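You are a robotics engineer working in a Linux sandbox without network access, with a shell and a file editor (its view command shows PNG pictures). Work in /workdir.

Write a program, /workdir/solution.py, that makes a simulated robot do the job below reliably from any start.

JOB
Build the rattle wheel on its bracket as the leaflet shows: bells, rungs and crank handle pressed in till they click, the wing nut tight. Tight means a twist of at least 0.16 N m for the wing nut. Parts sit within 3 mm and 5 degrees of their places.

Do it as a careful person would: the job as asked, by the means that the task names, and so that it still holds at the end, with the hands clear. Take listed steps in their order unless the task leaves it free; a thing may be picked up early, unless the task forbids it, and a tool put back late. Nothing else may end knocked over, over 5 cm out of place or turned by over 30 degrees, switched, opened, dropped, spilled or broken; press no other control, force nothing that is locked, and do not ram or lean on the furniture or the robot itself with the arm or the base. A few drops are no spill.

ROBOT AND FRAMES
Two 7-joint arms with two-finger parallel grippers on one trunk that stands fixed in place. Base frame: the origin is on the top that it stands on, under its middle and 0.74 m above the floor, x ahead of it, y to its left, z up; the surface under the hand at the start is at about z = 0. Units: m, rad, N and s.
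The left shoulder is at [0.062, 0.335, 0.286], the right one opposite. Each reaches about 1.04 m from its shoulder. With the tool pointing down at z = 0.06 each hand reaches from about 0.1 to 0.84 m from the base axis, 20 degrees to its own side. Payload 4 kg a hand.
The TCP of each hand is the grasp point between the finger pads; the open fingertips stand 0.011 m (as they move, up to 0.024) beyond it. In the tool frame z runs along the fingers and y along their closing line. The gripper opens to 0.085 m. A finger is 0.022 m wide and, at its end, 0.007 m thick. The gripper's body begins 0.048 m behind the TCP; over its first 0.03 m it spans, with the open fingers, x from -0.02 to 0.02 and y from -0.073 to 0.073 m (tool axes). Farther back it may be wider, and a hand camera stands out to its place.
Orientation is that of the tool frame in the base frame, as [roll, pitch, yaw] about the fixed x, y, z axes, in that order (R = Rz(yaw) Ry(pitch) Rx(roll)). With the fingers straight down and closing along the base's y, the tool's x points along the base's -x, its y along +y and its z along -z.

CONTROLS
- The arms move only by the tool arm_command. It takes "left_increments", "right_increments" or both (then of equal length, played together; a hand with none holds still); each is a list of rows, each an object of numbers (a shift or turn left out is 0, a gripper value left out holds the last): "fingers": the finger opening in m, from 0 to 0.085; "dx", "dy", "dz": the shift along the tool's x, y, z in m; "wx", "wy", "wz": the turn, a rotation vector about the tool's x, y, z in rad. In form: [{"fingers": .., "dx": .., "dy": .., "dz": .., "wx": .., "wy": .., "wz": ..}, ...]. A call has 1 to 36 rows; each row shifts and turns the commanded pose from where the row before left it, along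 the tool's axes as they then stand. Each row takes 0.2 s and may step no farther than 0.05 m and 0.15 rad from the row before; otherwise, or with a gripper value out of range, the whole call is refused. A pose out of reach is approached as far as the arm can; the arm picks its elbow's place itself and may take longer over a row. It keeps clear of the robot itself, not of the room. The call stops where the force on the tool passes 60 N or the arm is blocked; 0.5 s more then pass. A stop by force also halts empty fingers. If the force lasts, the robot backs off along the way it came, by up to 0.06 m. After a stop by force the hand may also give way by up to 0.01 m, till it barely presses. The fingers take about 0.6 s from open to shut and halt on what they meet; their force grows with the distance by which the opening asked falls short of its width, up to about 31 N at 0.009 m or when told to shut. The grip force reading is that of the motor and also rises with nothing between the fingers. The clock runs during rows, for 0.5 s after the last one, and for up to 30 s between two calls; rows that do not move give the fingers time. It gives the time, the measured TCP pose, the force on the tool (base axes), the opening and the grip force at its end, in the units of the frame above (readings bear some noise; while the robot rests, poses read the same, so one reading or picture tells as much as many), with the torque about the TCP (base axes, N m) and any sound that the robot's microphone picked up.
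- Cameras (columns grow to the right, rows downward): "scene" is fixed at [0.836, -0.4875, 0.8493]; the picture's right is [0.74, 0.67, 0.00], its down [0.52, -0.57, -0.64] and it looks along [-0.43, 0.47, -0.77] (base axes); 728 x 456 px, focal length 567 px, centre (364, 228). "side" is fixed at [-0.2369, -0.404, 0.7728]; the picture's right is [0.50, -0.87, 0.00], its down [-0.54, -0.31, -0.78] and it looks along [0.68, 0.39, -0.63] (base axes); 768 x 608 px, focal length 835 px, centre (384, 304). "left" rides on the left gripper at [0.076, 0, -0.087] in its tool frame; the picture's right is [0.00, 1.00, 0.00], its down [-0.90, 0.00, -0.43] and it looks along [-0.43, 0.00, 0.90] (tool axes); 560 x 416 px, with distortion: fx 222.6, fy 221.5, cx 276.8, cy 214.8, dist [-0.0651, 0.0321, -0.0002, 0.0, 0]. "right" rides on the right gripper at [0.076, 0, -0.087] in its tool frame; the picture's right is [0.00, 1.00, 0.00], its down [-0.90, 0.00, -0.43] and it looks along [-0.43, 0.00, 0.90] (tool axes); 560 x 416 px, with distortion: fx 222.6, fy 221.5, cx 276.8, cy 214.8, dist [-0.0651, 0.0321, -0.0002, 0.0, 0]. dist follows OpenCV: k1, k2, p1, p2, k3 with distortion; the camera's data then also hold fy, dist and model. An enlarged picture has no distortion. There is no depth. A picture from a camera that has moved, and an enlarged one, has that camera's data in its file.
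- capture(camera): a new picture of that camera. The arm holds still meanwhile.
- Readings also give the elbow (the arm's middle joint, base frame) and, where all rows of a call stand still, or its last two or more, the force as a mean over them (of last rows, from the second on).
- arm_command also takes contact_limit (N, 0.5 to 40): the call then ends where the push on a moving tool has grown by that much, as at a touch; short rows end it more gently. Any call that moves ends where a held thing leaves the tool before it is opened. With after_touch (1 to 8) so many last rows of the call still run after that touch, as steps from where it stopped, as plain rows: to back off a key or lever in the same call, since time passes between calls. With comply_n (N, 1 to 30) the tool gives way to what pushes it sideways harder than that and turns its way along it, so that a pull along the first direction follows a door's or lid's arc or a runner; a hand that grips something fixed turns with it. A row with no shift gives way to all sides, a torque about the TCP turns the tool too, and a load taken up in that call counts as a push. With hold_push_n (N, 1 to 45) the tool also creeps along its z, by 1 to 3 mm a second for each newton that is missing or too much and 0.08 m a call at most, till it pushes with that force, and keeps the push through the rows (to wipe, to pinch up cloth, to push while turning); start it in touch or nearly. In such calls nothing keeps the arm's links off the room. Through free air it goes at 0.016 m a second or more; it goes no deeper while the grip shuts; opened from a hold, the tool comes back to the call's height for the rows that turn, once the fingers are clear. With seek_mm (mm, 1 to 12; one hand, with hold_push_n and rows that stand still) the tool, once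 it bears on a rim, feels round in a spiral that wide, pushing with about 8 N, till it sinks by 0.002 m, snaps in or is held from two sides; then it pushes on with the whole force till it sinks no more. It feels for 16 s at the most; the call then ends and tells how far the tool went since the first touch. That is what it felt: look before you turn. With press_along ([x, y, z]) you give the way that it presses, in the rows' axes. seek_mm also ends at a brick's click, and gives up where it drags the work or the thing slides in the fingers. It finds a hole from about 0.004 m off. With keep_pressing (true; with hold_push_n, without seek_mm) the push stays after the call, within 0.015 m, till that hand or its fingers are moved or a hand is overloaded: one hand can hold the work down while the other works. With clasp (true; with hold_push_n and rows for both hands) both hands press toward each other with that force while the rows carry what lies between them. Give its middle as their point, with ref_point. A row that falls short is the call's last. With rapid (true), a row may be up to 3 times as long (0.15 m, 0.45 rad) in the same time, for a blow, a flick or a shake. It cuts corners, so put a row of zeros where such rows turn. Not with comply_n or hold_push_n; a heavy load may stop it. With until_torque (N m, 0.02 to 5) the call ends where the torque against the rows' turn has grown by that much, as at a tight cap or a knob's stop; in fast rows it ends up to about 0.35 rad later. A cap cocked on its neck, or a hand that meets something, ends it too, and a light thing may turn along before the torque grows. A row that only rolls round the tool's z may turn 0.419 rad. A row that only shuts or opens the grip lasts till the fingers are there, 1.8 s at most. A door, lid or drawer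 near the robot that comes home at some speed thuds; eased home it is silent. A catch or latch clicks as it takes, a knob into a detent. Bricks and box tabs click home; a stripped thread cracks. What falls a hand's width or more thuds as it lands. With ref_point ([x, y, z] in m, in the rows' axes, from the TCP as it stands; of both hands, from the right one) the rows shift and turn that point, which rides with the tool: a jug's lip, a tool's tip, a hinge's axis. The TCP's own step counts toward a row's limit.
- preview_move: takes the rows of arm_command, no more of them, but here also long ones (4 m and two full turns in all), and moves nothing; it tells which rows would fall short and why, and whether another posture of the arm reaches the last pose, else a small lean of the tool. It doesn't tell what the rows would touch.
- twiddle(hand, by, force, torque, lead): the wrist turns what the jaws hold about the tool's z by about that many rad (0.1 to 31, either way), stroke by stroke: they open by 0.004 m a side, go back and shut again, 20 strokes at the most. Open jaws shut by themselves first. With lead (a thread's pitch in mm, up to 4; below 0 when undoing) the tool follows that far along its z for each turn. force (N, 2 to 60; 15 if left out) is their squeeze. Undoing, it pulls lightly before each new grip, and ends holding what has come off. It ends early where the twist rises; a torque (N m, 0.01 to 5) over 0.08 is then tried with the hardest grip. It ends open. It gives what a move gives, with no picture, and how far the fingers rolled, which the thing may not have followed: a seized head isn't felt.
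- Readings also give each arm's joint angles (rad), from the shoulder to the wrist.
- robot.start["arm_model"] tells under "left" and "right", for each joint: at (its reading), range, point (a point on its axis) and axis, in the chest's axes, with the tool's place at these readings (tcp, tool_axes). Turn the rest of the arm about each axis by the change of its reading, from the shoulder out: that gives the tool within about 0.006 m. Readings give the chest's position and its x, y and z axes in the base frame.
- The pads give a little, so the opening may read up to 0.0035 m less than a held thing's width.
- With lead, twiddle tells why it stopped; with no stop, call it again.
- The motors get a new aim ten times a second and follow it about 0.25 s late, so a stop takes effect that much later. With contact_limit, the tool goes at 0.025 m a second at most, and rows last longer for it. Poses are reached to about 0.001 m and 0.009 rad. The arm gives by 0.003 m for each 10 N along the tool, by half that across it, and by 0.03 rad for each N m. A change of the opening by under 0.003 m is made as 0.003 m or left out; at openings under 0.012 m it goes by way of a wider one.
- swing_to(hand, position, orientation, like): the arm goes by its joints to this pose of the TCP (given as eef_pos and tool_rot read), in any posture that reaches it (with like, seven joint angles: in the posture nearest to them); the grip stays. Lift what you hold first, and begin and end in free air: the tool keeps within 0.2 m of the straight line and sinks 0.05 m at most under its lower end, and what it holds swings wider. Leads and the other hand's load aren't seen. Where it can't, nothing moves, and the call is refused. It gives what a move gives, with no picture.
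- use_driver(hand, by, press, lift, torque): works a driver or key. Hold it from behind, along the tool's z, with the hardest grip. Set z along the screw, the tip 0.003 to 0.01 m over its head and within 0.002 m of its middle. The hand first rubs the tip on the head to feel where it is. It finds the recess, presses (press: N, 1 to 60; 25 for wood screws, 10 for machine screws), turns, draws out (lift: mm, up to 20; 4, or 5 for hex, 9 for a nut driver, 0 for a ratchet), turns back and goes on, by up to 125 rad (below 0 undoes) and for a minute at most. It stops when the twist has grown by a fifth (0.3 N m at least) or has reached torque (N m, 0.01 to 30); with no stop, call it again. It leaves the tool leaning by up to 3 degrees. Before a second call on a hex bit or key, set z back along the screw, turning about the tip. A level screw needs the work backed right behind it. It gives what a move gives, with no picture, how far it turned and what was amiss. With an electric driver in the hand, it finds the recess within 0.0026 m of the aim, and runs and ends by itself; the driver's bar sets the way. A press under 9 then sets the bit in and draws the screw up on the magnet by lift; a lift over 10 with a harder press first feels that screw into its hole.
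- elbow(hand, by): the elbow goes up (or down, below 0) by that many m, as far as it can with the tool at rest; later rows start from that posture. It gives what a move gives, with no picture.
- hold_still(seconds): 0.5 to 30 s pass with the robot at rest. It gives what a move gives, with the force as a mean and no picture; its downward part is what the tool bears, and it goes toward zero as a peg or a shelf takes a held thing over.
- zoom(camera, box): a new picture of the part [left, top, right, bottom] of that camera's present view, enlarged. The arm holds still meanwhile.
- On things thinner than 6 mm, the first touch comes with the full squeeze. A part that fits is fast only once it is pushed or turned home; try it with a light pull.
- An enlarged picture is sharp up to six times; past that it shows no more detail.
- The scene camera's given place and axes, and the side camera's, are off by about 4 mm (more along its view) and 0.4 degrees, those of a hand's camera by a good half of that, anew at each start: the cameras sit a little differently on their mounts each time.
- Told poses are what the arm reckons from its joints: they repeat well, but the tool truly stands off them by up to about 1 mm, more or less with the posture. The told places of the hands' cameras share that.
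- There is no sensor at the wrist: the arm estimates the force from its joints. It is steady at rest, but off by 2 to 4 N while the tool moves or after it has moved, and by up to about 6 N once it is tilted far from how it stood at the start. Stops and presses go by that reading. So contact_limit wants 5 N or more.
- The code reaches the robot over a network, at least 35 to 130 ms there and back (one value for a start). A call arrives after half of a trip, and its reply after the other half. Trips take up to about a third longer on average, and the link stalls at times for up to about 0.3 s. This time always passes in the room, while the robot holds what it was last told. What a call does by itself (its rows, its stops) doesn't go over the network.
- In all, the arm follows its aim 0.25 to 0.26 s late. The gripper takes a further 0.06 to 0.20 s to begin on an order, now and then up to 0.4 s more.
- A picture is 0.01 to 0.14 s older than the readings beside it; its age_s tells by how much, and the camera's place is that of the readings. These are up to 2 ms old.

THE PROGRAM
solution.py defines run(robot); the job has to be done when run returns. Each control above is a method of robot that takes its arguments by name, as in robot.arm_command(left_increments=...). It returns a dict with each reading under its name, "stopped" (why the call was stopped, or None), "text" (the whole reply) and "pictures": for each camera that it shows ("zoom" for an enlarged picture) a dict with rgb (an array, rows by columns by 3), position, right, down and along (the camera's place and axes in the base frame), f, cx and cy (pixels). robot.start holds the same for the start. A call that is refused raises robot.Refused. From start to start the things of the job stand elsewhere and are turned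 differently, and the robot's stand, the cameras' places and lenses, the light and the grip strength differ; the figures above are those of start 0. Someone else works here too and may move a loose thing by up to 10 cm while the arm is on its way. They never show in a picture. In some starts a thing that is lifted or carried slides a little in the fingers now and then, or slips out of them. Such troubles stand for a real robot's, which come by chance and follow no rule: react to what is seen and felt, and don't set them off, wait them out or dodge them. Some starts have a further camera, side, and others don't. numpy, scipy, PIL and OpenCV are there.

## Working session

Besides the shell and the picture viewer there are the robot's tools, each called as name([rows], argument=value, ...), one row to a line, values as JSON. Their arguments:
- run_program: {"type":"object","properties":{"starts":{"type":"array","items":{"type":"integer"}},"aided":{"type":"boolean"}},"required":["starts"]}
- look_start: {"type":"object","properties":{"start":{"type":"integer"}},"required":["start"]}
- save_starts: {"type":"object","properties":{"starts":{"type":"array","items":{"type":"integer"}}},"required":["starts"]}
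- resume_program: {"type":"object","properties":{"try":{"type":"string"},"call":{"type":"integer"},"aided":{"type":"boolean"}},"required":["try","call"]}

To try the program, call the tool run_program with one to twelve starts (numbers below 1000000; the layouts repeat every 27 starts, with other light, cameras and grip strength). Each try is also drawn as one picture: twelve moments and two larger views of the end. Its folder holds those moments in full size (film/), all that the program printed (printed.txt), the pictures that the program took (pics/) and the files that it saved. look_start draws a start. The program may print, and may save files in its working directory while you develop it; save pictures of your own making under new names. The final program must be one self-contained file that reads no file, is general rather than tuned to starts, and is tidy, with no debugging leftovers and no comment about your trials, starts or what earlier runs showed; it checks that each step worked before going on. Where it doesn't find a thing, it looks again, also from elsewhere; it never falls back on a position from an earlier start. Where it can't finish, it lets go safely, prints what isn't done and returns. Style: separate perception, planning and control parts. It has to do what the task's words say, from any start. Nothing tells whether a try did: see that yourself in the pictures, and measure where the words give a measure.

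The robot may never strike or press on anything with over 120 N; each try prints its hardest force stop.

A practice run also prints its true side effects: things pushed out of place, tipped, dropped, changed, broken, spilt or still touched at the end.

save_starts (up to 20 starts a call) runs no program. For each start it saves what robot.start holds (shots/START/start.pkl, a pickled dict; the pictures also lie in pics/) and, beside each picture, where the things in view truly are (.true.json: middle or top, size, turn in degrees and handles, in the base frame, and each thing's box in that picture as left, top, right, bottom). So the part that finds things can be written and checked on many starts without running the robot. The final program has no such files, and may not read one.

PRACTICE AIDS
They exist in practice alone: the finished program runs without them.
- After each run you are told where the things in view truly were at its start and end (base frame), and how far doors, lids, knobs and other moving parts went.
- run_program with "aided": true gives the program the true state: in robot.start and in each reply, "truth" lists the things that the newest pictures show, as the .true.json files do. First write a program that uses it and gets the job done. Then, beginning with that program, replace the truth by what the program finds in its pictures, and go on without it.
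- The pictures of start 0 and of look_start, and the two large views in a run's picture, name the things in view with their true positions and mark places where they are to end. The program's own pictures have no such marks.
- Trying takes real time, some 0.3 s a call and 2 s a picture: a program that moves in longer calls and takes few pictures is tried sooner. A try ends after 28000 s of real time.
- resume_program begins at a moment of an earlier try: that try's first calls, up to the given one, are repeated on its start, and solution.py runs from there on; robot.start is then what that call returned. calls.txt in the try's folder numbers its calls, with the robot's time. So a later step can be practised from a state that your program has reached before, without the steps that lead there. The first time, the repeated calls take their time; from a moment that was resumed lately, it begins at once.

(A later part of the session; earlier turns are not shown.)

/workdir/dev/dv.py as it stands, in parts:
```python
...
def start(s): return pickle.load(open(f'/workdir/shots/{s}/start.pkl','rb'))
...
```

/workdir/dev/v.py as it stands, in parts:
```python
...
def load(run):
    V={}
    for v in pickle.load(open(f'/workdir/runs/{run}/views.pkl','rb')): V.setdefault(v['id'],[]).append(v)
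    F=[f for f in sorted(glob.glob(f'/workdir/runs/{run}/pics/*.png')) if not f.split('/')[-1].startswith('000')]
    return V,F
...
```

run_program(starts=[0,1,2,3,4,5], aided=true)

```text
start 0: the program ran to its end; ended at 98 s after 49 calls; force stops 0; side effects: rr back is still touched; picture: runs/014_start0/film.png
truly, at the start (base frame, m): axle spacer middle [0.511, -0.167, 0.027], turned -86.0 degrees; hub disc middle [0.288, -0.125, 0.029], turned 114.0 degrees; cover disc middle [0.199, 0.105, 0.013], turned -44.0 degrees; nylon washer middle [0.561, -0.164, 0.029], turned -86.0 degrees; spool rung middle [0.504, -0.068, 0.037], turned -86.0 degrees; spool rung middle [0.501, -0.018, 0.037], turned -86.0 degrees; spool rung middle [0.554, -0.064, 0.037], turned -86.0 degrees; spool rung middle [0.551, -0.014, 0.037], turned -86.0 degrees; spool rung middle [0.604, -0.061, 0.037], turned -86.0 degrees; spool rung middle [0.601, -0.011, 0.037], turned -86.0 degrees; brass bell middle [0.508, -0.117, 0.034], turned -86.0 degrees; brass bell middle [0.558, -0.114, 0.034], turned -86.0 degrees; crank handle middle [0.608, -0.111, 0.035], turned -86.0 degrees; wing nut middle [0.611, -0.161, 0.03], turned 84.0 degrees; rattle wheel leaflet middle [0.433, 0.333, 0.133], turned 0.0 degrees; parts holder middle [0.556, -0.089, 0.016], turned 4.0 degrees
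truly, at the end (base frame, m): axle spacer middle [0.4, 0.014, 0.023], turned -41.0 degrees; hub disc middle [0.399, 0.015, 0.137], turned 124.0 degrees; cover disc middle [0.199, 0.105, 0.013], turned -44.0 degrees; nylon washer middle [0.561, -0.164, 0.029], turned -86.0 degrees; spool rung middle [0.504, -0.068, 0.037], turned -86.0 degrees; spool rung middle [0.501, -0.018, 0.037], turned -86.0 degrees; spool rung middle [0.554, -0.064, 0.037], turned -86.0 degrees; spool rung middle [0.551, -0.014, 0.037], turned -86.0 degrees; spool rung middle [0.604, -0.061, 0.037], turned -86.0 degrees; spool rung middle [0.601, -0.011, 0.037], turned -86.0 degrees; brass bell middle [0.508, -0.117, 0.034], turned -86.0 degrees; brass bell middle [0.558, -0.114, 0.034], turned -86.0 degrees; crank handle middle [0.608, -0.111, 0.035], turned -86.0 degrees; wing nut middle [0.611, -0.161, 0.03], turned 84.0 degrees; parts holder middle [0.556, -0.089, 0.016], turned 4.0 degrees; rattle wheel leaflet middle [0.433, 0.333, 0.133], turned 0.0 degrees
Traceback (most recent call last):
<run_path>.Setback: the hub disc stuck on the axle

['== done spacer on the axle call 33 left 15 t 77.0 real 150']

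start 1: the program ran to its end; ended at 303 s after 213 calls; force stops 0; side effects: none; picture: runs/014_start1/film.png
truly, at the start (base frame, m): axle spacer middle [0.528, -0.113, 0.027], turned -85.0 degrees; hub disc middle [0.275, -0.054, 0.029], turned 89.0 degrees; cover disc middle [0.298, 0.133, 0.013], turned 84.0 degrees; nylon washer middle [0.577, -0.109, 0.029], turned -85.0 degrees; spool rung middle [0.519, -0.013, 0.037], turned -85.0 degrees; spool rung middle [0.514, 0.036, 0.037], turned -85.0 degrees; spool rung middle [0.569, -0.009, 0.037], turned -85.0 degrees; spool rung middle [0.564, 0.041, 0.037], turned -85.0 degrees; spool rung middle [0.618, -0.005, 0.037], turned -85.0 degrees; spool rung middle [0.614, 0.045, 0.037], turned -85.0 degrees; brass bell middle [0.523, -0.063, 0.034], turned -85.0 degrees; brass bell middle [0.573, -0.059, 0.034], turned -85.0 degrees; crank handle middle [0.623, -0.054, 0.035], turned -85.0 degrees; wing nut middle [0.627, -0.104, 0.03], turned 85.0 degrees; rattle wheel leaflet middle [0.438, 0.326, 0.133], turned -5.0 degrees
truly, at the end (base frame, m): axle spacer middle [0.4, 0.015, 0.023], turned -48.0 degrees; hub disc middle [0.4, 0.015, 0.059], turned 63.0 degrees; cover disc middle [0.298, 0.133, 0.013], turned 84.0 degrees; nylon washer middle [0.577, -0.109, 0.029], turned -85.0 degrees; spool rung middle [0.356, 0.012, 0.066], turned -71.0 degrees; spool rung middle [0.444, 0.017, 0.066], turned -84.0 degrees; spool rung middle [0.42, 0.054, 0.066], turned -72.0 degrees; spool rung middle [0.38, -0.025, 0.066], turned -57.0 degrees; spool rung middle [0.376, 0.051, 0.066], turned -67.0 degrees; spool rung middle [0.424, -0.022, 0.066], turned -118.0 degrees; brass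 bell middle [0.402, -0.011, 0.056], turned -75.0 degrees; brass bell middle [0.399, 0.041, 0.056], turned -78.0 degrees; crank handle middle [0.623, -0.054, 0.035], turned -85.0 degrees; wing nut middle [0.627, -0.104, 0.03], turned 85.0 degrees; rattle wheel leaflet middle [0.438, 0.326, 0.133], turned -5.0 degrees; parts holder middle [0.571, -0.034, 0.016], turned 5.0 degrees
Traceback (most recent call last):
<run_path>.Setback: the cover disc does not keep still

['== done rung 6 pressed in call 191 left 6 t 282.2 real 371']

start 2: the program ran to its end; ended at 292 s after 201 calls; force stops 0; side effects: rr front is still touched; picture: runs/014_start2/film.png
truly, at the start (base frame, m): axle spacer middle [0.494, -0.121, 0.027], turned -96.0 degrees; hub disc middle [0.26, -0.124, 0.029], turned -57.0 degrees; cover disc middle [0.211, 0.036, 0.013], turned 93.0 degrees; nylon washer middle [0.544, -0.126, 0.029], turned -96.0 degrees; spool rung middle [0.505, -0.022, 0.037], turned -96.0 degrees; spool rung middle [0.51, 0.028, 0.037], turned -96.0 degrees; spool rung middle [0.554, -0.027, 0.037], turned -96.0 degrees; spool rung middle [0.56, 0.023, 0.037], turned -96.0 degrees; spool rung middle [0.604, -0.032, 0.037], turned -96.0 degrees; spool rung middle [0.609, 0.017, 0.037], turned -96.0 degrees; brass bell middle [0.499, -0.071, 0.034], turned -96.0 degrees; brass bell middle [0.549, -0.077, 0.034], turned -96.0 degrees; crank handle middle [0.599, -0.082, 0.035], turned -96.0 degrees; wing nut middle [0.594, -0.132, 0.03], turned 74.0 degrees; parts holder middle [0.552, -0.052, 0.016], turned -6.0 degrees; rattle wheel leaflet middle [0.462, 0.324, 0.133], turned -3.0 degrees
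truly, at the end (base frame, m): axle spacer middle [0.4, 0.015, 0.023], turned -81.0 degrees; hub disc middle [0.4, 0.015, 0.059], turned -64.0 degrees; cover disc middle [0.4, 0.015, 0.111], turned 120.0 degrees; nylon washer middle [0.544, -0.126, 0.029], turned -96.0 degrees; spool rung middle [0.425, 0.052, 0.066], turned -78.0 degrees; spool rung middle [0.376, -0.021, 0.066], turned -12.0 degrees; spool rung middle [0.381, 0.055, 0.066], turned -78.0 degrees; spool rung middle [0.42, -0.024, 0.066], turned -95.0 degrees; spool rung middle [0.356, 0.018, 0.066], turned -78.0 degrees; spool rung middle [0.444, 0.012, 0.066], turned -139.0 degrees; brass bell middle [0.379, 0.03, 0.056], turned 167.0 degrees; brass bell middle [0.422, 0.001, 0.056], turned -71.0 degrees; crank handle middle [0.599, -0.082, 0.035], turned -96.0 degrees; wing nut middle [0.594, -0.132, 0.03], turned 74.0 degrees; parts holder middle [0.552, -0.052, 0.016], turned -6.0 degrees; rattle wheel leaflet middle [0.462, 0.324, 0.133], turned -3.0 degrees
Traceback (most recent call last):
<run_path>.Setback: the cover disc did not go over the rungs

['== done rung 6 pressed in call 184 left 6 t 269.3 real 377']

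start 3: the program ran to its end; ended at 69 s after 33 calls; force stops 0; side effects: none; picture: runs/014_start3/film.png
truly, at the start (base frame, m): axle spacer middle [0.422, -0.147, 0.027], turned -95.0 degrees; hub disc middle [0.192, -0.135, 0.029], turned 134.0 degrees; cover disc middle [0.117, 0.162, 0.013], turned 117.0 degrees; nylon washer middle [0.472, -0.152, 0.029], turned -95.0 degrees; spool rung middle [0.431, -0.048, 0.037], turned -95.0 degrees; spool rung middle [0.436, 0.002, 0.037], turned -95.0 degrees; spool rung middle [0.481, -0.052, 0.037], turned -95.0 degrees; spool rung middle [0.486, -0.003, 0.037], turned -95.0 degrees; spool rung middle [0.531, -0.057, 0.037], turned -95.0 degrees; spool rung middle [0.535, -0.007, 0.037], turned -95.0 degrees; brass bell middle [0.427, -0.098, 0.034], turned -95.0 degrees; brass bell middle [0.477, -0.102, 0.034], turned -95.0 degrees; crank handle middle [0.526, -0.107, 0.035], turned -95.0 degrees; wing nut middle [0.522, -0.157, 0.03], turned 75.0 degrees; rattle wheel leaflet middle [0.479, 0.247, 0.133], turned 3.0 degrees; parts holder middle [0.479, -0.077, 0.016], turned -5.0 degrees
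truly, at the end (base frame, m): axle spacer middle [0.434, -0.322, 0.007], turned -103.0 degrees; hub disc middle [0.192, -0.135, 0.029], turned 134.0 degrees; cover disc middle [0.117, 0.162, 0.013], turned 117.0 degrees; nylon washer middle [0.472, -0.152, 0.029], turned -95.0 degrees; spool rung middle [0.431, -0.048, 0.037], turned -95.0 degrees; spool rung middle [0.436, 0.002, 0.037], turned -95.0 degrees; spool rung middle [0.481, -0.052, 0.037], turned -95.0 degrees; spool rung middle [0.486, -0.003, 0.037], turned -95.0 degrees; spool rung middle [0.531, -0.057, 0.037], turned -95.0 degrees; spool rung middle [0.535, -0.007, 0.037], turned -95.0 degrees; brass bell middle [0.427, -0.098, 0.034], turned -95.0 degrees; brass bell middle [0.477, -0.102, 0.034], turned -95.0 degrees; crank handle middle [0.527, -0.107, 0.035], turned -95.0 degrees; wing nut middle [0.522, -0.157, 0.03], turned 75.0 degrees; parts holder middle [0.479, -0.077, 0.016], turned -5.0 degrees; rattle wheel leaflet middle [0.479, 0.247, 0.133], turned 3.0 degrees
Traceback (most recent call last):
<run_path>.Impasse: the spacer does not lie in its place

[]

start 4: the program ran to its end; ended at 417 s after 282 calls; force stops 0; side effects: none; picture: runs/014_start4/film.png
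truly, at the start (base frame, m): axle spacer middle [0.608, 0.027, 0.027], turned 96.0 degrees; hub disc middle [0.808, 0.091, 0.029], turned -88.0 degrees; cover disc middle [0.883, -0.093, 0.013], turned 153.0 degrees; nylon washer middle [0.558, 0.022, 0.029], turned 96.0 degrees; spool rung middle [0.617, -0.073, 0.037], turned 96.0 degrees; spool rung middle [0.622, -0.123, 0.037], turned 96.0 degrees; spool rung middle [0.568, -0.078, 0.037], turned 96.0 degrees; spool rung middle [0.572, -0.127, 0.037], turned 96.0 degrees; spool rung middle [0.518, -0.083, 0.037], turned 96.0 degrees; spool rung middle [0.523, -0.132, 0.037], turned 96.0 degrees; brass bell middle [0.612, -0.023, 0.034], turned 96.0 degrees; brass bell middle [0.563, -0.028, 0.034], turned 96.0 degrees; crank handle middle [0.513, -0.033, 0.035], turned 96.0 degrees; wing nut middle [0.508, 0.017, 0.03], turned -94.0 degrees; rattle wheel leaflet middle [0.684, -0.314, 0.133], turned 175.0 degrees; parts holder middle [0.565, -0.053, 0.016], turned -174.0 degrees
truly, at the end (base frame, m): axle spacer middle [0.7, -0.015, 0.023], turned 93.0 degrees; hub disc middle [0.7, -0.015, 0.059], turned 180.0 degrees; cover disc middle [0.7, -0.015, 0.101], turned -180.0 degrees; nylon washer middle [0.7, -0.015, 0.117], turned 90.0 degrees; spool rung middle [0.656, -0.014, 0.066], turned 106.0 degrees; spool rung middle [0.678, -0.052, 0.066], turned 180.0 degrees; spool rung middle [0.722, -0.053, 0.066], turned 99.0 degrees; spool rung middle [0.722, 0.023, 0.066], turned 77.0 degrees; spool rung middle [0.679, 0.024, 0.066], turned 108.0 degrees; spool rung middle [0.574, -0.068, 0.026], turned 165.0 degrees; brass bell middle [0.723, -0.002, 0.056], turned -46.0 degrees; brass bell middle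 [0.678, -0.027, 0.056], turned 35.0 degrees; crank handle middle [0.513, -0.033, 0.035], turned 96.0 degrees; wing nut middle [0.508, 0.017, 0.03], turned -94.0 degrees; parts holder middle [0.565, -0.053, 0.016], turned -174.0 degrees; rattle wheel leaflet middle [0.684, -0.314, 0.133], turned 175.0 degrees
SLIP the rung slipped out of the fingers (616.3 -86.1 85.2 y177.8 l0.3) sounds ['heard: snap']
Traceback (most recent call last):
<run_path>.Impasse: not written

['== done washer on the axle call 282 left 3 t 416.6 real 534']

start 5: the program ran to its end; ended at 61 s after 25 calls; force stops 0; side effects: none; picture: runs/014_start5/film.png
truly, at the start (base frame, m): axle spacer middle [0.532, -0.207, 0.027], turned -65.0 degrees; hub disc middle [0.321, -0.188, 0.029], turned -6.0 degrees; cover disc middle [0.286, 0.055, 0.013], turned 105.0 degrees; nylon washer middle [0.577, -0.187, 0.029], turned -65.0 degrees; spool rung middle [0.49, -0.116, 0.037], turned -65.0 degrees; spool rung middle [0.469, -0.071, 0.037], turned -65.0 degrees; spool rung middle [0.536, -0.096, 0.037], turned -65.0 degrees; spool rung middle [0.515, -0.05, 0.037], turned -65.0 degrees; spool rung middle [0.581, -0.075, 0.037], turned -65.0 degrees; spool rung middle [0.56, -0.029, 0.037], turned -65.0 degrees; brass bell middle [0.511, -0.162, 0.034], turned -65.0 degrees; brass bell middle [0.556, -0.141, 0.034], turned -65.0 degrees; crank handle middle [0.602, -0.12, 0.035], turned -65.0 degrees; wing nut middle [0.623, -0.166, 0.03], turned 105.0 degrees; parts holder middle [0.546, -0.118, 0.016], turned 25.0 degrees; rattle wheel leaflet middle [0.505, 0.325, 0.133], turned -2.0 degrees
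truly, at the end (base frame, m): axle spacer middle [0.532, -0.207, 0.027], turned -65.0 degrees; hub disc middle [0.321, -0.188, 0.029], turned -6.0 degrees; cover disc middle [0.286, 0.055, 0.013], turned 105.0 degrees; nylon washer middle [0.577, -0.187, 0.029], turned -65.0 degrees; spool rung middle [0.49, -0.116, 0.037], turned -65.0 degrees; spool rung middle [0.469, -0.071, 0.037], turned -65.0 degrees; spool rung middle [0.536, -0.096, 0.037], turned -65.0 degrees; spool rung middle [0.515, -0.05, 0.037], turned -65.0 degrees; spool rung middle [0.581, -0.075, 0.037], turned -65.0 degrees; spool rung middle [0.56, -0.029, 0.037], turned -65.0 degrees; brass bell middle [0.511, -0.162, 0.034], turned -65.0 degrees; brass bell middle [0.556, -0.141, 0.034], turned -65.0 degrees; crank handle middle [0.602, -0.12, 0.035], turned -65.0 degrees; wing nut middle [0.623, -0.166, 0.03], turned 105.0 degrees; parts holder middle [0.546, -0.118, 0.016], turned 25.0 degrees; checked napkin middle [0.81, -0.08, 0.001], its own corners [[0.661, -0.23, 0.002], [0.96, -0.23, 0.0], [0.96, 0.07, 0.0], [0.66, 0.07, 0.0]], 100% lying open
Traceback (most recent call last):
<run_path>.Setback: the fingers did not close on the spacer

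[]
```

```bash
cd /workdir; for d in runs/014_*; do echo $d $(stat -c %y $d/out.txt | cut -c12-19) $(stat -c %y $(ls -tr $d/state_*|head -1) | cut -c12-19); grep -A8 '^SLIP' $d/out.txt | grep -v '^  #' | cut -c1-250; grep '^== done' $d/out.txt | tail -1; tail -1 $d/out.txt | cut -c1-150; done
```

```text
runs/014_start0 23:11:40 23:11:09
== done spacer on the axle call 33 left 15 t 77.0 real 150
<run_path>.Setback: the hub disc stuck on the axle
runs/014_start1 23:15:34 23:11:13
== done rung 6 pressed in call 191 left 6 t 282.2 real 371
<run_path>.Setback: the cover disc does not keep still
runs/014_start2 23:15:18 23:10:58
== done rung 6 pressed in call 184 left 6 t 269.3 real 377
<run_path>.Setback: the cover disc did not go over the rungs
runs/014_start3 23:11:07 23:11:07
<run_path>.Impasse: the spacer does not lie in its place
runs/014_start4 23:17:34 23:11:05
SLIP the rung slipped out of the fingers (616.3 -86.1 85.2 y177.8 l0.3) sounds ['heard: snap']
      truth spool rung [669. -47.  66.] yaw 166.0 tilt 0
      all [([0.658, -0.004, 0.066], 92.0, 0), ([0.669, -0.047, 0.066], 166.0, 0), ([0.712, -0.058, 0.066], 85.0, 0), ([0.731, 0.016, 0.066], 63.0, 0), ([0.689, 0.027, 0.066], 94.0, 0), ([0.574, -0.068, 0.026], 165.0, 90)]
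== done rung 6 pressed in call 244 left 6 t 368.9 real 481
    plan cost 2.78 right pick (879.1 -102.9 38.5 h19 t30.0) place (692.9 -19.6 126.5 h32 t30.0)
    fit hub disc pic[54] (700.0 -15.7 29.7 y15.5 l0.0) sup 0.89 n890 d[ 0.5 -0.7  0.7  0.   0.  -1.7]
== done washer on the axle call 282 left 3 t 416.6 real 534
<run_path>.Impasse: not written
runs/014_start5 23:10:42 23:10:42
<run_path>.Setback: the fingers did not close on the spacer
```

```bash
cd /workdir && cat > dev/lg <<'E'
#!/bin/bash
# lg run from to : log lines between two call numbers
awk -v a=$2 -v b=${3:-9999} '/^  #/{n=substr($1,2)+0} n>=a && n<=b' /workdir/runs/$1/out.txt | sed -e 's/stopped in row \([0-9]*\) ([a-z]* hand): the force on the tool changed.*now l/TOUCH\1/' -e 's/ q3 [-0-9.]*//' | grep -v '^  File\|^    [a-z_.]*(.*)$\|^ *[~^]*$\|^Traceback' | cut -c1-${W:-190}
E
chmod +x dev/lg; dev/lg 014_start0 34; echo; dev/lg 014_start3 18; echo; dev/lg 014_start5 18
```

```text
  #34 79s r (294.3 -128.7 105.7 h85 t-0.2) n7  F[1.4, 0.0, 0.2] Tz-0.08 g38.4 q7 1.70  
    locate hub disc pic[14] (288.0 -125.5 -0.8 y24.2 l0.0) sup 0.91 n432 d[-4.9  5.4 -0.8  0.   0.  -0.3]
    plan cost 0.30 right pick (288.0 -125.5 59.1 h84 t0.0) place (399.7 14.5 89.0 h90 t0.0)
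  #36 81s r (288.4 -125.8 104.3 h84 t-0.2) n2  F[0.3, -0.6, 0.0] Tz0.07 g38.4 q7 1.67  
    locate hub disc pic[15] (288.0 -125.5 -0.9 y144.2 l0.0) sup 0.93 n430 d[-0.  -0.  -0.1  0.   0.   0. ]
  #38 83s r (287.8 -126.3 85.6 h84 t-0.2) n3  F[0.7, 0.6, -0.1] Tz-0.08 g38.4 q7 1.74  
  #39 84s r (288.1 -125.5 59.2 h84 t0.1) n6 contact=8 F[0.3, 0.4, 0.4] Tz-0.06 g38.4 q7 1.83  
  #40 86s r (288.3 -125.4 59.1 h84 t0.0) n1  F[0.0, 0.4, 0.3] Tz-0.10 g25.2 q7 1.83  
    fit hub disc pic[16] (288.3 -125.5 -0.6 y144.1 l0.5) sup 0.88 n295 d[ 0.1 -0.1  0.3 -0.5 -0.3 -0. ]
      in hand, expected (288.3 -125.6 -0.9 y144.2 l0.0)
      truth hub disc [ 288. -125.   29.] yaw 114.0 tilt 0
  #42 90s r (398.6 15.6 194.2 h90 t-0.3) n16  F[0.9, 0.0, -0.1] Tz-0.06 g25.2 q7 1.41  
    fit hub disc pic[17] (398.9 15.5 134.9 y150.4 l0.3) sup 0.89 n303 d[ 0.  -0.3  0.7 -0.4 -0.2  0.1]
      in hand, expected (398.8 15.3 134.2 y150.3 l0.3)
      truth hub disc [399.  16. 164.] yaw 120.0 tilt 0
  #44 91s r (400.1 15.4 193.8 h90 t-0.3) n2  F[0.2, -0.3, -1.1] Tz-0.07 g25.2 q7 1.41  
  #45 92s r (399.1 14.8 194.4 h90 t0.2) n2  F[0.7, 0.2, -1.8] Tz-0.06 g25.2 q7 1.42  
  #46 94s r (399.4 14.8 179.5 h90 t0.1) n22 contact=8 F[0.6, 0.1, -0.1] Tz-0.10 g25.2 q7 1.44 TOUCH5 
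  #47 94s r (399.5 15.2 179.4 h90 t0.3) n1  F[-0.8, 0.3, 7.3] Tz-0.15 g25.2 q7 1.44  
  #48 96s r (399.1 15.2 175.6 h90 t0.2) n8  F[1.5, 1.0, -1.2] Tz-0.19 g24.8 q7 1.44  
  #49 98s r (399.4 15.0 166.6 h90 t0.2) n18 contact=8 F[0.3, 1.0, -1.7] Tz-0.11 g24.8 q7 1.44 TOUCH4 
    elif 'experiment' in _G: experiment(Job(_Proxy(robot)))
    try: job.steps[0][1]()
    raise Setback('the hub disc stuck on the axle')
<run_path>.Setback: the hub disc stuck on the axle

  #18 50s r (327.3 -66.4 157.5 h92 t-3.6) n8  F[0.3, 0.1, 1.7] Tz0.05 g85.3 q7 -0.29  
    fit axle pic[8, 9] (350.0 -35.3 -0.1 y89.8 l0.0) sup 0.50 n1190 d[-0.3 -0.9  0.3  0.   0.   0. ]
    plan cost 1.00 right pick (421.5 -147.7 47.7 h70 t0.0) place (350.0 -35.3 92.1 h90 t0.0) 0.7s
  #20 53s r (425.8 -153.5 94.5 h79 t-2.1) n9  F[0.0, -0.5, 0.7] Tz0.22 g32.4 q7 -0.20  
    locate spacer pic[10] (421.9 -147.6 19.5 y-5.2 l0.0) sup 0.78 n305 d[0.3 0.1 0.  0.  0.  0. ]
  #22 55s r (424.4 -151.6 74.7 h76 t-1.2) n3  F[-0.1, 0.2, 0.4] Tz0.15 g32.4 q7 -0.27  
  #23 57s r (423.2 -150.3 47.8 h73 t-0.6) n6 contact=8 F[0.8, 0.1, 1.2] Tz0.10 g32.4 q7 -0.34  
  #24 58s r (423.2 -150.2 48.0 h73 t-0.6) n1  F[0.9, 0.3, 1.1] Tz0.08 g19.7 q7 -0.34  
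    fit spacer pic[11] (423.5 -150.2 17.4 y-5.2 l1.5) sup 0.65 n362 d[-0.3 -1.9 -2.2 -1.5  0.3  0. ]
      in hand, expected (424.0 -148.3 19.6 y-5.2 l0.0)
      truth axle spacer [ 425. -148.   27.] yaw -96.0 tilt 0
  #26 61s r (345.1 -46.0 168.9 h96 t-1.4) n15  F[0.6, 0.3, 0.8] Tz0.15 g19.7 q7 -0.06  ['right hand out of reach, approached as far as the arm can: row 12 (row 12: joint 1 at its end (1 is a
    fit spacer pic[12] (345.7 -46.1 138.4 y17.8 l2.3) sup 0.63 n361 d[-0.3 -1.9 -2.  -1.7  0.3  0. ]
      in hand, expected (345.4 -44.2 140.4 y17.8 l0.8)
      truth axle spacer [345. -44. 148.] yaw -73.0 tilt 1
  #28 63s r (350.2 -42.7 168.1 h95 t-1.0) n2  F[0.9, -0.7, 1.1] Tz0.18 g19.7 q7 -0.07  
  #29 64s r (350.2 -42.7 168.1 h95 t-1.0) n2  F[0.9, -0.9, 1.1] Tz0.19 g19.7 q7 -0.07  ['right hand out of reach, approached as far as the arm can: row 1 (row 1: joint 1 at its end (1 is at 
  #30 65s r (351.4 -42.8 159.2 h94 t-1.0) n16 contact=8 F[-1.0, 1.0, 0.7] Tz0.08 g19.7 q7 -0.11  ['right hand out of reach, approached as far as the arm can: row 3 (row 3: joint 1 at its end
  #31 66s r (351.1 -42.8 158.9 h94 t-1.2) n1  F[-1.5, 0.6, 0.6] Tz0.07 g31.6 q7 -0.11  ['heard: thud']
  #32 68s r (351.0 -38.9 237.7 h91 t0.6) n9  F[-0.3, 0.2, 0.6] Tz0.07 g31.6 q7 -0.05  
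    fit spacer pic[13] (349.9 -35.3 15.0 y0.0 l0.0) sup 0.15 n131 d[-0. -0. -1.  0.  0.  0.]
    elif 'experiment' in _G: experiment(Job(_Proxy(robot)))
    try: job.steps[0][1]()
    raise Impasse(f'the {shape.name} does not lie in its place')
<run_path>.Impasse: the spacer does not lie in its place

  #18 50s r (451.3 -28.6 170.5 h-48 t-1.2) n17  F[0.5, 0.2, 1.3] Tz-0.02 g85.3 q7 -2.28  ['right hand out of reach, approached as far as the arm can: row 3 (row 3: joint 1 at its end (1 is a
    fit axle pic[8, 9] (399.2 15.5 -1.4 y89.7 l0.0) sup 0.83 n435 d[ 1.   0.4 -0.9  0.   0.   0. ]
    plan cost 1.03 right pick (531.7 -207.4 47.6 h-65 t0.0) place (399.2 15.5 90.7 h-30 t0.0) 1.3s
  #20 53s r (319.8 -159.8 113.0 h-120 t-1.1) n13  F[1.5, 0.3, 0.3] Tz0.06 g31.7 q7 -3.07  ['right hand out of reach, approached as far as the arm can: row 10 (row 10: joint 1, 7 at its end (
    locate spacer pic[10] (530.8 -207.0 19.5 y24.6 l0.0) sup 0.70 n230 d[-0.7  0.7  0.   0.   0.   0. ]
  #22 56s r (380.5 -220.3 84.6 h-98 t-0.6) n8  F[-0.1, -0.2, 1.0] Tz0.06 g31.7 q7 -2.64  
  #23 59s r (438.9 -234.9 54.1 h-85 t-0.7) n14 contact=8 F[-0.1, -1.0, 1.9] Tz0.04 g31.7 q7 -2.42  
  #24 60s r (438.8 -234.9 54.0 h-85 t-0.7) n1  F[-0.1, -1.0, 1.9] Tz0.04 g0.0 q7 -2.42  
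  #25 61s r (438.8 -234.9 53.9 h-85 t-0.7) n1  F[-0.1, -1.0, 2.0] Tz0.04 g32.0 q7 -2.42  
    elif 'experiment' in _G: experiment(Job(_Proxy(robot)))
    try: job.steps[0][1]()
    goal = self.fetch(part, [self.on_axle(release)], True, AXLE_TOP + 12)
    raise Setback(f'the fingers did not close on the {part.shape.name}')
<run_path>.Setback: the fingers did not close on the spacer
```

```bash
cd /workdir && dev/lg 014_start1 191; echo; dev/lg 014_start2 184
```

```text
  #191 282s r (374.1 49.6 125.6 h-25 t0.0) n3  F[-0.7, -0.4, -1.2] Tz-0.18 g0.0 q7 -1.12  
== done rung 6 pressed in call 191 left 6 t 282.2 real 371
    plan cost 0.54 right pick (292.9 130.2 36.2 h-6 t0.0) place (399.9 13.9 124.4 h35 t0.0)
  #192 285s r (400.2 14.0 168.8 h-29 t0.2) n7  F[-2.1, -0.3, -0.1] Tz-0.02 g0.0 q7 -1.12  
    fit hub disc pic[51] (400.6 13.3 30.5 y92.9 l0.0) sup 0.87 n1078 d[-0.7 -0.2  1.1  0.   0.  -2.6]
    plan cost 0.53 right pick (292.9 130.2 36.2 h-6 t0.0) place (400.6 13.3 124.7 h33 t0.0)
  #194 287s r (292.7 131.0 80.6 h-6 t0.3) n6  F[-1.3, -1.1, -0.7] Tz-0.05 g40.0 q7 -1.07  
    locate cover disc pic[52] (298.3 131.5 0.1 y53.9 l0.0) sup 0.95 n402 d[ 4.2 -3.6  0.1  0.   0.  -0.3]
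    turn_to_pegs -> None
  #196 289s r (292.8 129.6 212.4 h3 t-0.3) n5  F[-0.1, -0.4, -1.1] Tz-0.09 g40.0 q7 -0.96  
    find cover disc [('0.96', '(295.3 129.0 0.0 y53.9 l0.0)')] ['0.96', '0.02', '-0.10']  0.7s
    plan cost 0.54 right pick (295.3 129.0 36.2 h-6 t0.0) place (400.6 13.3 124.7 h33 t0.0)
  #199 291s r (296.5 129.3 81.7 h-6 t0.2) n5  F[-0.5, -0.4, -0.2] Tz0.04 g40.0 q7 -1.06  
    locate cover disc pic[55] (298.5 131.7 0.0 y53.9 l0.0) sup 0.93 n396 d[ 4. -1.  0.  0.  0.  0.]
    turn_to_pegs -> None
  #201 293s r (295.8 129.2 212.6 h3 t0.0) n5  F[-0.4, -0.9, -2.0] Tz-0.08 g40.0 q7 -0.95  
    find cover disc [('0.95', '(295.7 129.1 0.0 y53.8 l0.0)')] ['0.95', '0.28', '-0.08']  0.8s
    plan cost 0.54 right pick (295.7 129.1 36.2 h-6 t0.0) place (400.6 13.3 124.7 h33 t0.0)
  #204 296s r (294.8 129.6 81.3 h-6 t-0.1) n5  F[-1.6, -1.4, 0.0] Tz-0.11 g40.0 q7 -1.06  
    locate cover disc pic[58] (298.4 131.7 -0.3 y53.9 l0.0) sup 0.94 n397 d[ 3.8 -0.7 -0.3  0.   0.   0.1]
    turn_to_pegs -> None
  #206 298s r (295.5 129.3 213.0 h3 t0.3) n5  F[-1.1, 0.6, -0.5] Tz-0.05 g40.0 q7 -0.96  
    find cover disc [('0.97', '(295.4 129.2 0.0 y53.9 l0.0)')] ['0.97', '-0.08', '-0.12']  0.8s
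    plan cost 0.54 right pick (295.4 129.2 36.2 h-6 t0.0) place (400.6 13.3 124.7 h33 t0.0)
  #209 301s r (295.1 128.8 80.6 h-6 t0.0) n5  F[-0.1, -0.4, -0.5] Tz0.02 g40.0 q7 -1.06  
    locate cover disc pic[61] (298.3 131.5 -0.2 y53.9 l0.0) sup 0.93 n394 d[ 3.5 -1.  -0.2  0.   0.   0. ]
    turn_to_pegs -> None
  #211 302s r (296.0 129.3 213.0 h3 t-0.3) n5  F[-1.2, 0.3, -1.1] Tz0.07 g40.0 q7 -0.96  
    find cover disc [('0.95', '(295.5 129.2 0.0 y54.0 l0.0)')] ['0.95', '-0.03', '-0.07']  0.8s
    elif 'experiment' in _G: experiment(Job(_Proxy(robot)))
    try: job.steps[0][1]()
    goal = self.fetch(part, goals(), False, AXLE_TOP + 12)
    raise Setback(f'the {part.shape.name} does not keep still')
<run_path>.Setback: the cover disc does not keep still

  #184 269s r (357.0 17.9 101.9 h26 t0.5) n1  F[-0.9, 0.4, 0.3] Tz0.13 g23.7 q7 -0.45  
== done rung 6 pressed in call 184 left 6 t 269.3 real 377
    plan cost 0.44 right pick (205.9 32.9 36.2 h63 t0.0) place (400.2 14.9 124.7 h27 t0.0)
  #185 272s r (400.0 14.1 168.9 h16 t0.1) n8  F[-1.5, -0.6, -0.7] Tz-0.04 g23.7 q7 -0.53  
    fit hub disc pic[51] (401.0 14.9 30.2 y145.9 l0.0) sup 0.86 n1076 d[-0.1 -0.9 -0.3  0.   0.  -0.7]
    plan cost 0.45 right pick (205.9 32.9 36.2 h63 t0.0) place (401.0 14.9 124.4 h26 t0.0)
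  #187 274s r (204.8 32.2 80.5 h63 t0.1) n7  F[0.5, -0.3, -0.8] Tz0.07 g40.3 q7 -0.29  
    locate cover disc pic[52] (211.6 36.6 -0.0 y2.9 l0.0) sup 0.95 n397 d[ 5.9  3.4 -0.   0.   0.   0.4]
    plan cost 0.47 right pick (211.6 36.6 36.2 h63 t0.0) place (401.0 14.9 124.4 h86 t0.0)
  #189 276s r (212.2 36.6 81.6 h63 t0.1) n2  F[-0.7, -0.3, -1.1] Tz0.03 g40.3 q7 -0.28  
    locate cover disc pic[53] (211.9 36.3 0.2 y122.9 l0.0) sup 0.94 n392 d[-0.4 -0.1  0.2  0.   0.  -0. ]
  #191 277s r (211.9 36.2 62.0 h63 t0.1) n3  F[-1.6, 0.1, 0.3] Tz0.12 g40.3 q7 -0.29  
  #192 279s r (211.6 36.3 36.9 h63 t0.1) n6 contact=8 F[-1.3, -0.4, 0.2] Tz0.17 g40.3 q7 -0.31  
  #193 280s r (211.5 36.2 36.8 h63 t0.1) n1  F[-1.3, -0.3, 0.2] Tz0.17 g27.2 q7 -0.31  
    fit cover disc pic[54] (211.6 36.2 0.4 y123.1 l0.3) sup 0.93 n344 d[-0.2  0.2  0.2 -0.3 -0.2  0.2]
      in hand, expected (211.7 36.5 0.2 y122.9 l0.0)
      truth cover disc [211.  36.  13.] yaw 93.0 tilt 0
  #195 284s r (400.7 14.0 172.3 h86 t0.1) n19  F[1.2, -1.3, -0.1] Tz0.16 g27.2 q7 0.52  
    fit cover disc pic[55] (400.7 14.2 135.9 y146.2 l0.4) sup 0.92 n344 d[-0.1  0.1  0.3 -0.3 -0.2  0.2]
      in hand, expected (400.7 14.3 135.7 y146.0 l0.2)
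      truth cover disc [400.  14. 149.] yaw 116.0 tilt 0
  #197 286s r (400.6 14.0 172.4 h86 t0.1) n2  F[1.0, -1.3, -0.1] Tz0.16 g27.2 q7 0.51  
  #198 287s r (400.6 13.9 157.5 h86 t0.1) n10 contact=8 F[0.0, -0.5, 0.6] Tz0.18 g27.2 q7 0.51 TOUCH5 
  #199 288s r (400.6 13.9 157.5 h86 t0.2) n1  F[-1.5, -2.1, 7.8] Tz0.18 g27.2 q7 0.51  
  #200 290s r (401.1 14.4 153.0 h86 t0.1) n8  F[-0.3, 0.0, -1.6] Tz0.16 g26.9 q7 0.50  
  #201 292s r (400.7 14.4 134.6 h86 t0.1) n6 contact=8 F[-1.6, 0.5, -0.1] Tz0.08 g26.9 q7 0.49 TOUCH6 
    elif 'experiment' in _G: experiment(Job(_Proxy(robot)))
    try: job.steps[0][1]()
    raise Setback('the cover disc did not go over the rungs')
<run_path>.Setback: the cover disc did not go over the rungs
```

```bash
cd /workdir && python - <<'E'
import pickle,numpy as np
np.set_printoptions(precision=3,suppress=True,linewidth=170)
for s in range(14):
    d=pickle.load(open(f'shots/{s}/start.pkl','rb'))
    print(s,d['right_joint angles'],d['right_eef_pos'],'|',d['left_joint angles'],d['left_eef_pos'],d['chest position'][2], 'side' in d['pictures'])
for side in ('right','left'):
  for k,v in d['arm_model'][side].items(): print(k,np.array(v).round(3).tolist())
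E
grep '^  #' runs/014_start5/out.txt | cut -c1-420 | head -14
```

```text
0 [1.48, -0.241, 0.813, 1.669, 0.176, 1.641, 2.471] [0.3003, -0.2266, 0.4089] | [0.353, 0.403, -0.326, 1.354, 0.129, 1.401, 2.468] [0.4533, 0.0796, 0.3128] 0.2859 True
1 [0.145, 0.068, -0.443, 1.445, 0.03, 1.635, 2.552] [0.3439, -0.1535, 0.4165] | [0.197, 0.122, -0.461, 1.487, 0.054, 1.545, 2.485] [0.3531, 0.1291, 0.3861] 0.2857 True
2 [-0.433, 0.325, -1.068, 1.576, 0.29, 1.41, 2.485] [0.4157, -0.1974, 0.3289] | [0.508, 0.216, -0.229, 1.44, 0.049, 1.491, 2.405] [0.3683, 0.0762, 0.3628] 0.2859 True
3 [1.988, -0.461, 1.271, 1.709, 0.44, 1.578, 2.4] [0.3691, -0.2747, 0.3605] | [0.284, 0.194, -0.461, 1.466, 0.086, 1.501, 2.398] [0.3634, 0.0968, 0.3688] 0.2859 True
4 [-0.483, 0.33, -1.147, 1.515, 0.302, 1.491, 2.475] [0.4142, -0.2, 0.3531] | [0.531, 0.138, -0.115, 1.393, 0.016, 1.611, 2.498] [0.359, 0.1116, 0.4063] 0.2859 True
5 [2.115, -0.571, 1.278, 1.77, 0.545, 1.557, 2.244] [0.3755, -0.2659, 0.3329] | [0.782, 0.216, 0.119, 1.251, -0.026, 1.674, 2.473] [0.3697, 0.0704, 0.4194] 0.2858 True
6 [2.101, -0.543, 1.276, 1.726, 0.518, 1.587, 2.276] [0.3756, -0.2654, 0.348] | [0.414, 0.213, -0.326, 1.518, 0.068, 1.422, 2.4] [0.366, 0.0853, 0.342] 0.2858 True
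7 [0.405, 0.201, -0.328, 1.485, 0.065, 1.466, 2.409] [0.3654, -0.0888, 0.3566] | [0.319, 0.03, -0.22, 1.616, 0.007, 1.497, 2.604] [0.338, 0.1655, 0.3739] 0.2858 True
8 [2.159, -0.545, 1.293, 1.674, 0.524, 1.623, 2.26] [0.3822, -0.2564, 0.359] | [0.028, 0.325, -0.621, 1.386, 0.187, 1.491, 2.501] [0.4377, 0.1403, 0.3525] 0.2857 True
9 [-0.024, 0.326, -0.649, 1.513, 0.201, 1.367, 2.501] [0.4347, -0.1506, 0.314] | [0.178, 0.127, -0.485, 1.539, 0.059, 1.491, 2.477] [0.3537, 0.1288, 0.3691] 0.2859 True
10 [0.7, 0.26, 1.354, 1.499, -0.257, 1.583, -2.496] [0.4097, -0.4478, 0.3838] | [0.731, 0.597, -0.042, 0.766, 0.024, 1.778, 2.381] [0.458, -0.0407, 0.3893] 0.2857 True
11 [0.206, 0.12, -0.447, 1.506, 0.052, 1.527, 2.489] [0.3532, -0.1303, 0.3812] | [-0.073, 0.302, -0.682, 1.496, 0.194, 1.41, 2.524] [0.4308, 0.1608, 0.3305] 0.2859 True
12 [-0.145, 0.147, 0.466, 1.6, -0.066, 1.408, -2.524] [0.3794, -0.5196, 0.3411] | [0.579, 0.775, -0.188, 0.771, 0.131, 1.606, 2.433] [0.5418, -0.0361, 0.2894] 0.286 True
13 [0.312, 0.038, -0.236, 1.491, 0.009, 1.614, 2.592] [0.3398, -0.1615, 0.4105] | [0.236, 0.157, -0.463, 1.499, 0.07, 1.503, 2.445] [0.3584, 0.1145, 0.3712] 0.2858 True
at [0.313, 0.038, -0.236, 1.491, 0.008, 1.615, 2.592]
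range [[-3.054, 3.054], [-2.199, 2.199], [-3.054, 3.054], [0.035, 2.531], [-3.054, 3.054], [-2.042, 2.042], [-3.054, 3.054]]
point [[0.06, -0.33, -0.128], [0.062, -0.335, 0.0], [0.071, -0.339, 0.21], [0.075, -0.331, 0.421], [0.25, -0.217, 0.43], [0.34, -0.162, 0.434], [0.34, -0.162, 0.267]]
axis [[0.0, 0.0, 1.0], [-0.307, 0.952, 0.0], [-0.036, -0.012, -0.999], [-0.521, 0.853, 0.009], [-0.853, -0.52, -0.043], [-0.521, 0.854, 0.001], [0.001, -0.0, 1.0]]
  #1 27s l (333.6 444.9 430.1 h-100 t-0.2) n12  F[0.7, 0.1, -0.3] Tz0.07 g85.3 q3 0.59 q7 2.10  
  #2 29s r (561.8 -119.8 160.0 h154 t-0.2) n10  F[0.6, -0.8, 1.9] Tz0.05 g85.3 q3 2.04 q7 1.72  
  #4 32s r (555.4 -106.7 152.9 h107 t-11.4) n13  F[1.9, -0.5, 0.5] Tz-0.02 g85.3 q3 1.60 q7 0.59  ['right hand out of reach, approached as far as the arm can: row 8 (row 8: joint 1 at its end (1 is at the shoulder); short by 0.004 m and 0.052 rad)']
  #6 36s r (495.6 -169.0 125.4 h38 t31.9) n16  F[1.5, 1.5, 1.9] Tz-0.03 g85.3 q3 1.45 q7 -0.99  
  #8 38s r (536.0 -131.1 131.4 h32 t2.1) n6  F[1.2, -0.9, 0.9] Tz-0.04 g85.3 q3 1.62 q7 -0.67  
  #10 42s r (494.4 -90.1 146.8 h-31 t20.9) n12  F[0.8, 0.6, 0.9] Tz-0.01 g85.3 q3 1.65 q7 -2.23  
  #12 45s r (550.6 -104.9 140.7 h-103 t-1.0) n13  F[-0.1, -0.3, 1.0] Tz-0.05 g85.3 q3 1.65 q7 -2.99  
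  #14 47s r (452.8 -29.5 171.4 h-63 t-0.9) n10  F[2.6, -1.2, 0.9] Tz0.03 g85.3 q3 1.58 q7 -2.61  ['right hand out of reach, approached as far as the arm can: row 6 (row 6: joint 1 at its end (1 is at the shoulder); short by 0.011 m and 0.052 rad)']
  #16 48s r (452.3 -29.4 169.9 h-63 t-1.0) n2  F[2.3, 0.2, 1.0] Tz-0.01 g85.3 q3 1.59 q7 -2.60  ['right hand out of reach, approached as far as the arm can: row 1 (row 1: joint 1 at its end (1 is at the shoulder); short by 0.033 m and 0.122 rad)']
  #18 50s r (451.3 -28.6 170.5 h-48 t-1.2) n17  F[0.5, 0.2, 1.3] Tz-0.02 g85.3 q3 1.68 q7 -2.28  ['right hand out of reach, approached as far as the arm can: row 3 (row 3: joint 1 at its end (1 is at the shoulder); short by 0.004 m and 0.14 rad)']
  #20 53s r (319.8 -159.8 113.0 h-120 t-1.1) n13  F[1.5, 0.3, 0.3] Tz0.06 g31.7 q3 2.41 q7 -3.07  ['right hand out of reach, approached as far as the arm can: row 10 (row 10: joint 1, 7 at its end (1 is at the shoulder); short by 0.01 m and 0.07 rad)']
  #22 56s r (380.5 -220.3 84.6 h-98 t-0.6) n8  F[-0.1, -0.2, 1.0] Tz0.06 g31.7 q3 2.38 q7 -2.64  
  #23 59s r (438.9 -234.9 54.1 h-85 t-0.7) n14 contact=8 F[-0.1, -1.0, 1.9] Tz0.04 g31.7 q3 2.38 q7 -2.42  
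  #24 60s r (438.8 -234.9 54.0 h-85 t-0.7) n1  F[-0.1, -1.0, 1.9] Tz0.04 g0.0 q3 2.38 q7 -2.42  Traceback (most recent call last):
  File "<stdin>", line 7, in <module>
numpy._core._exceptions._UFuncOutputCastingError: Cannot cast ufunc 'multiply' output from dtype('float64') to dtype('bool') with casting rule 'same_kind'
```

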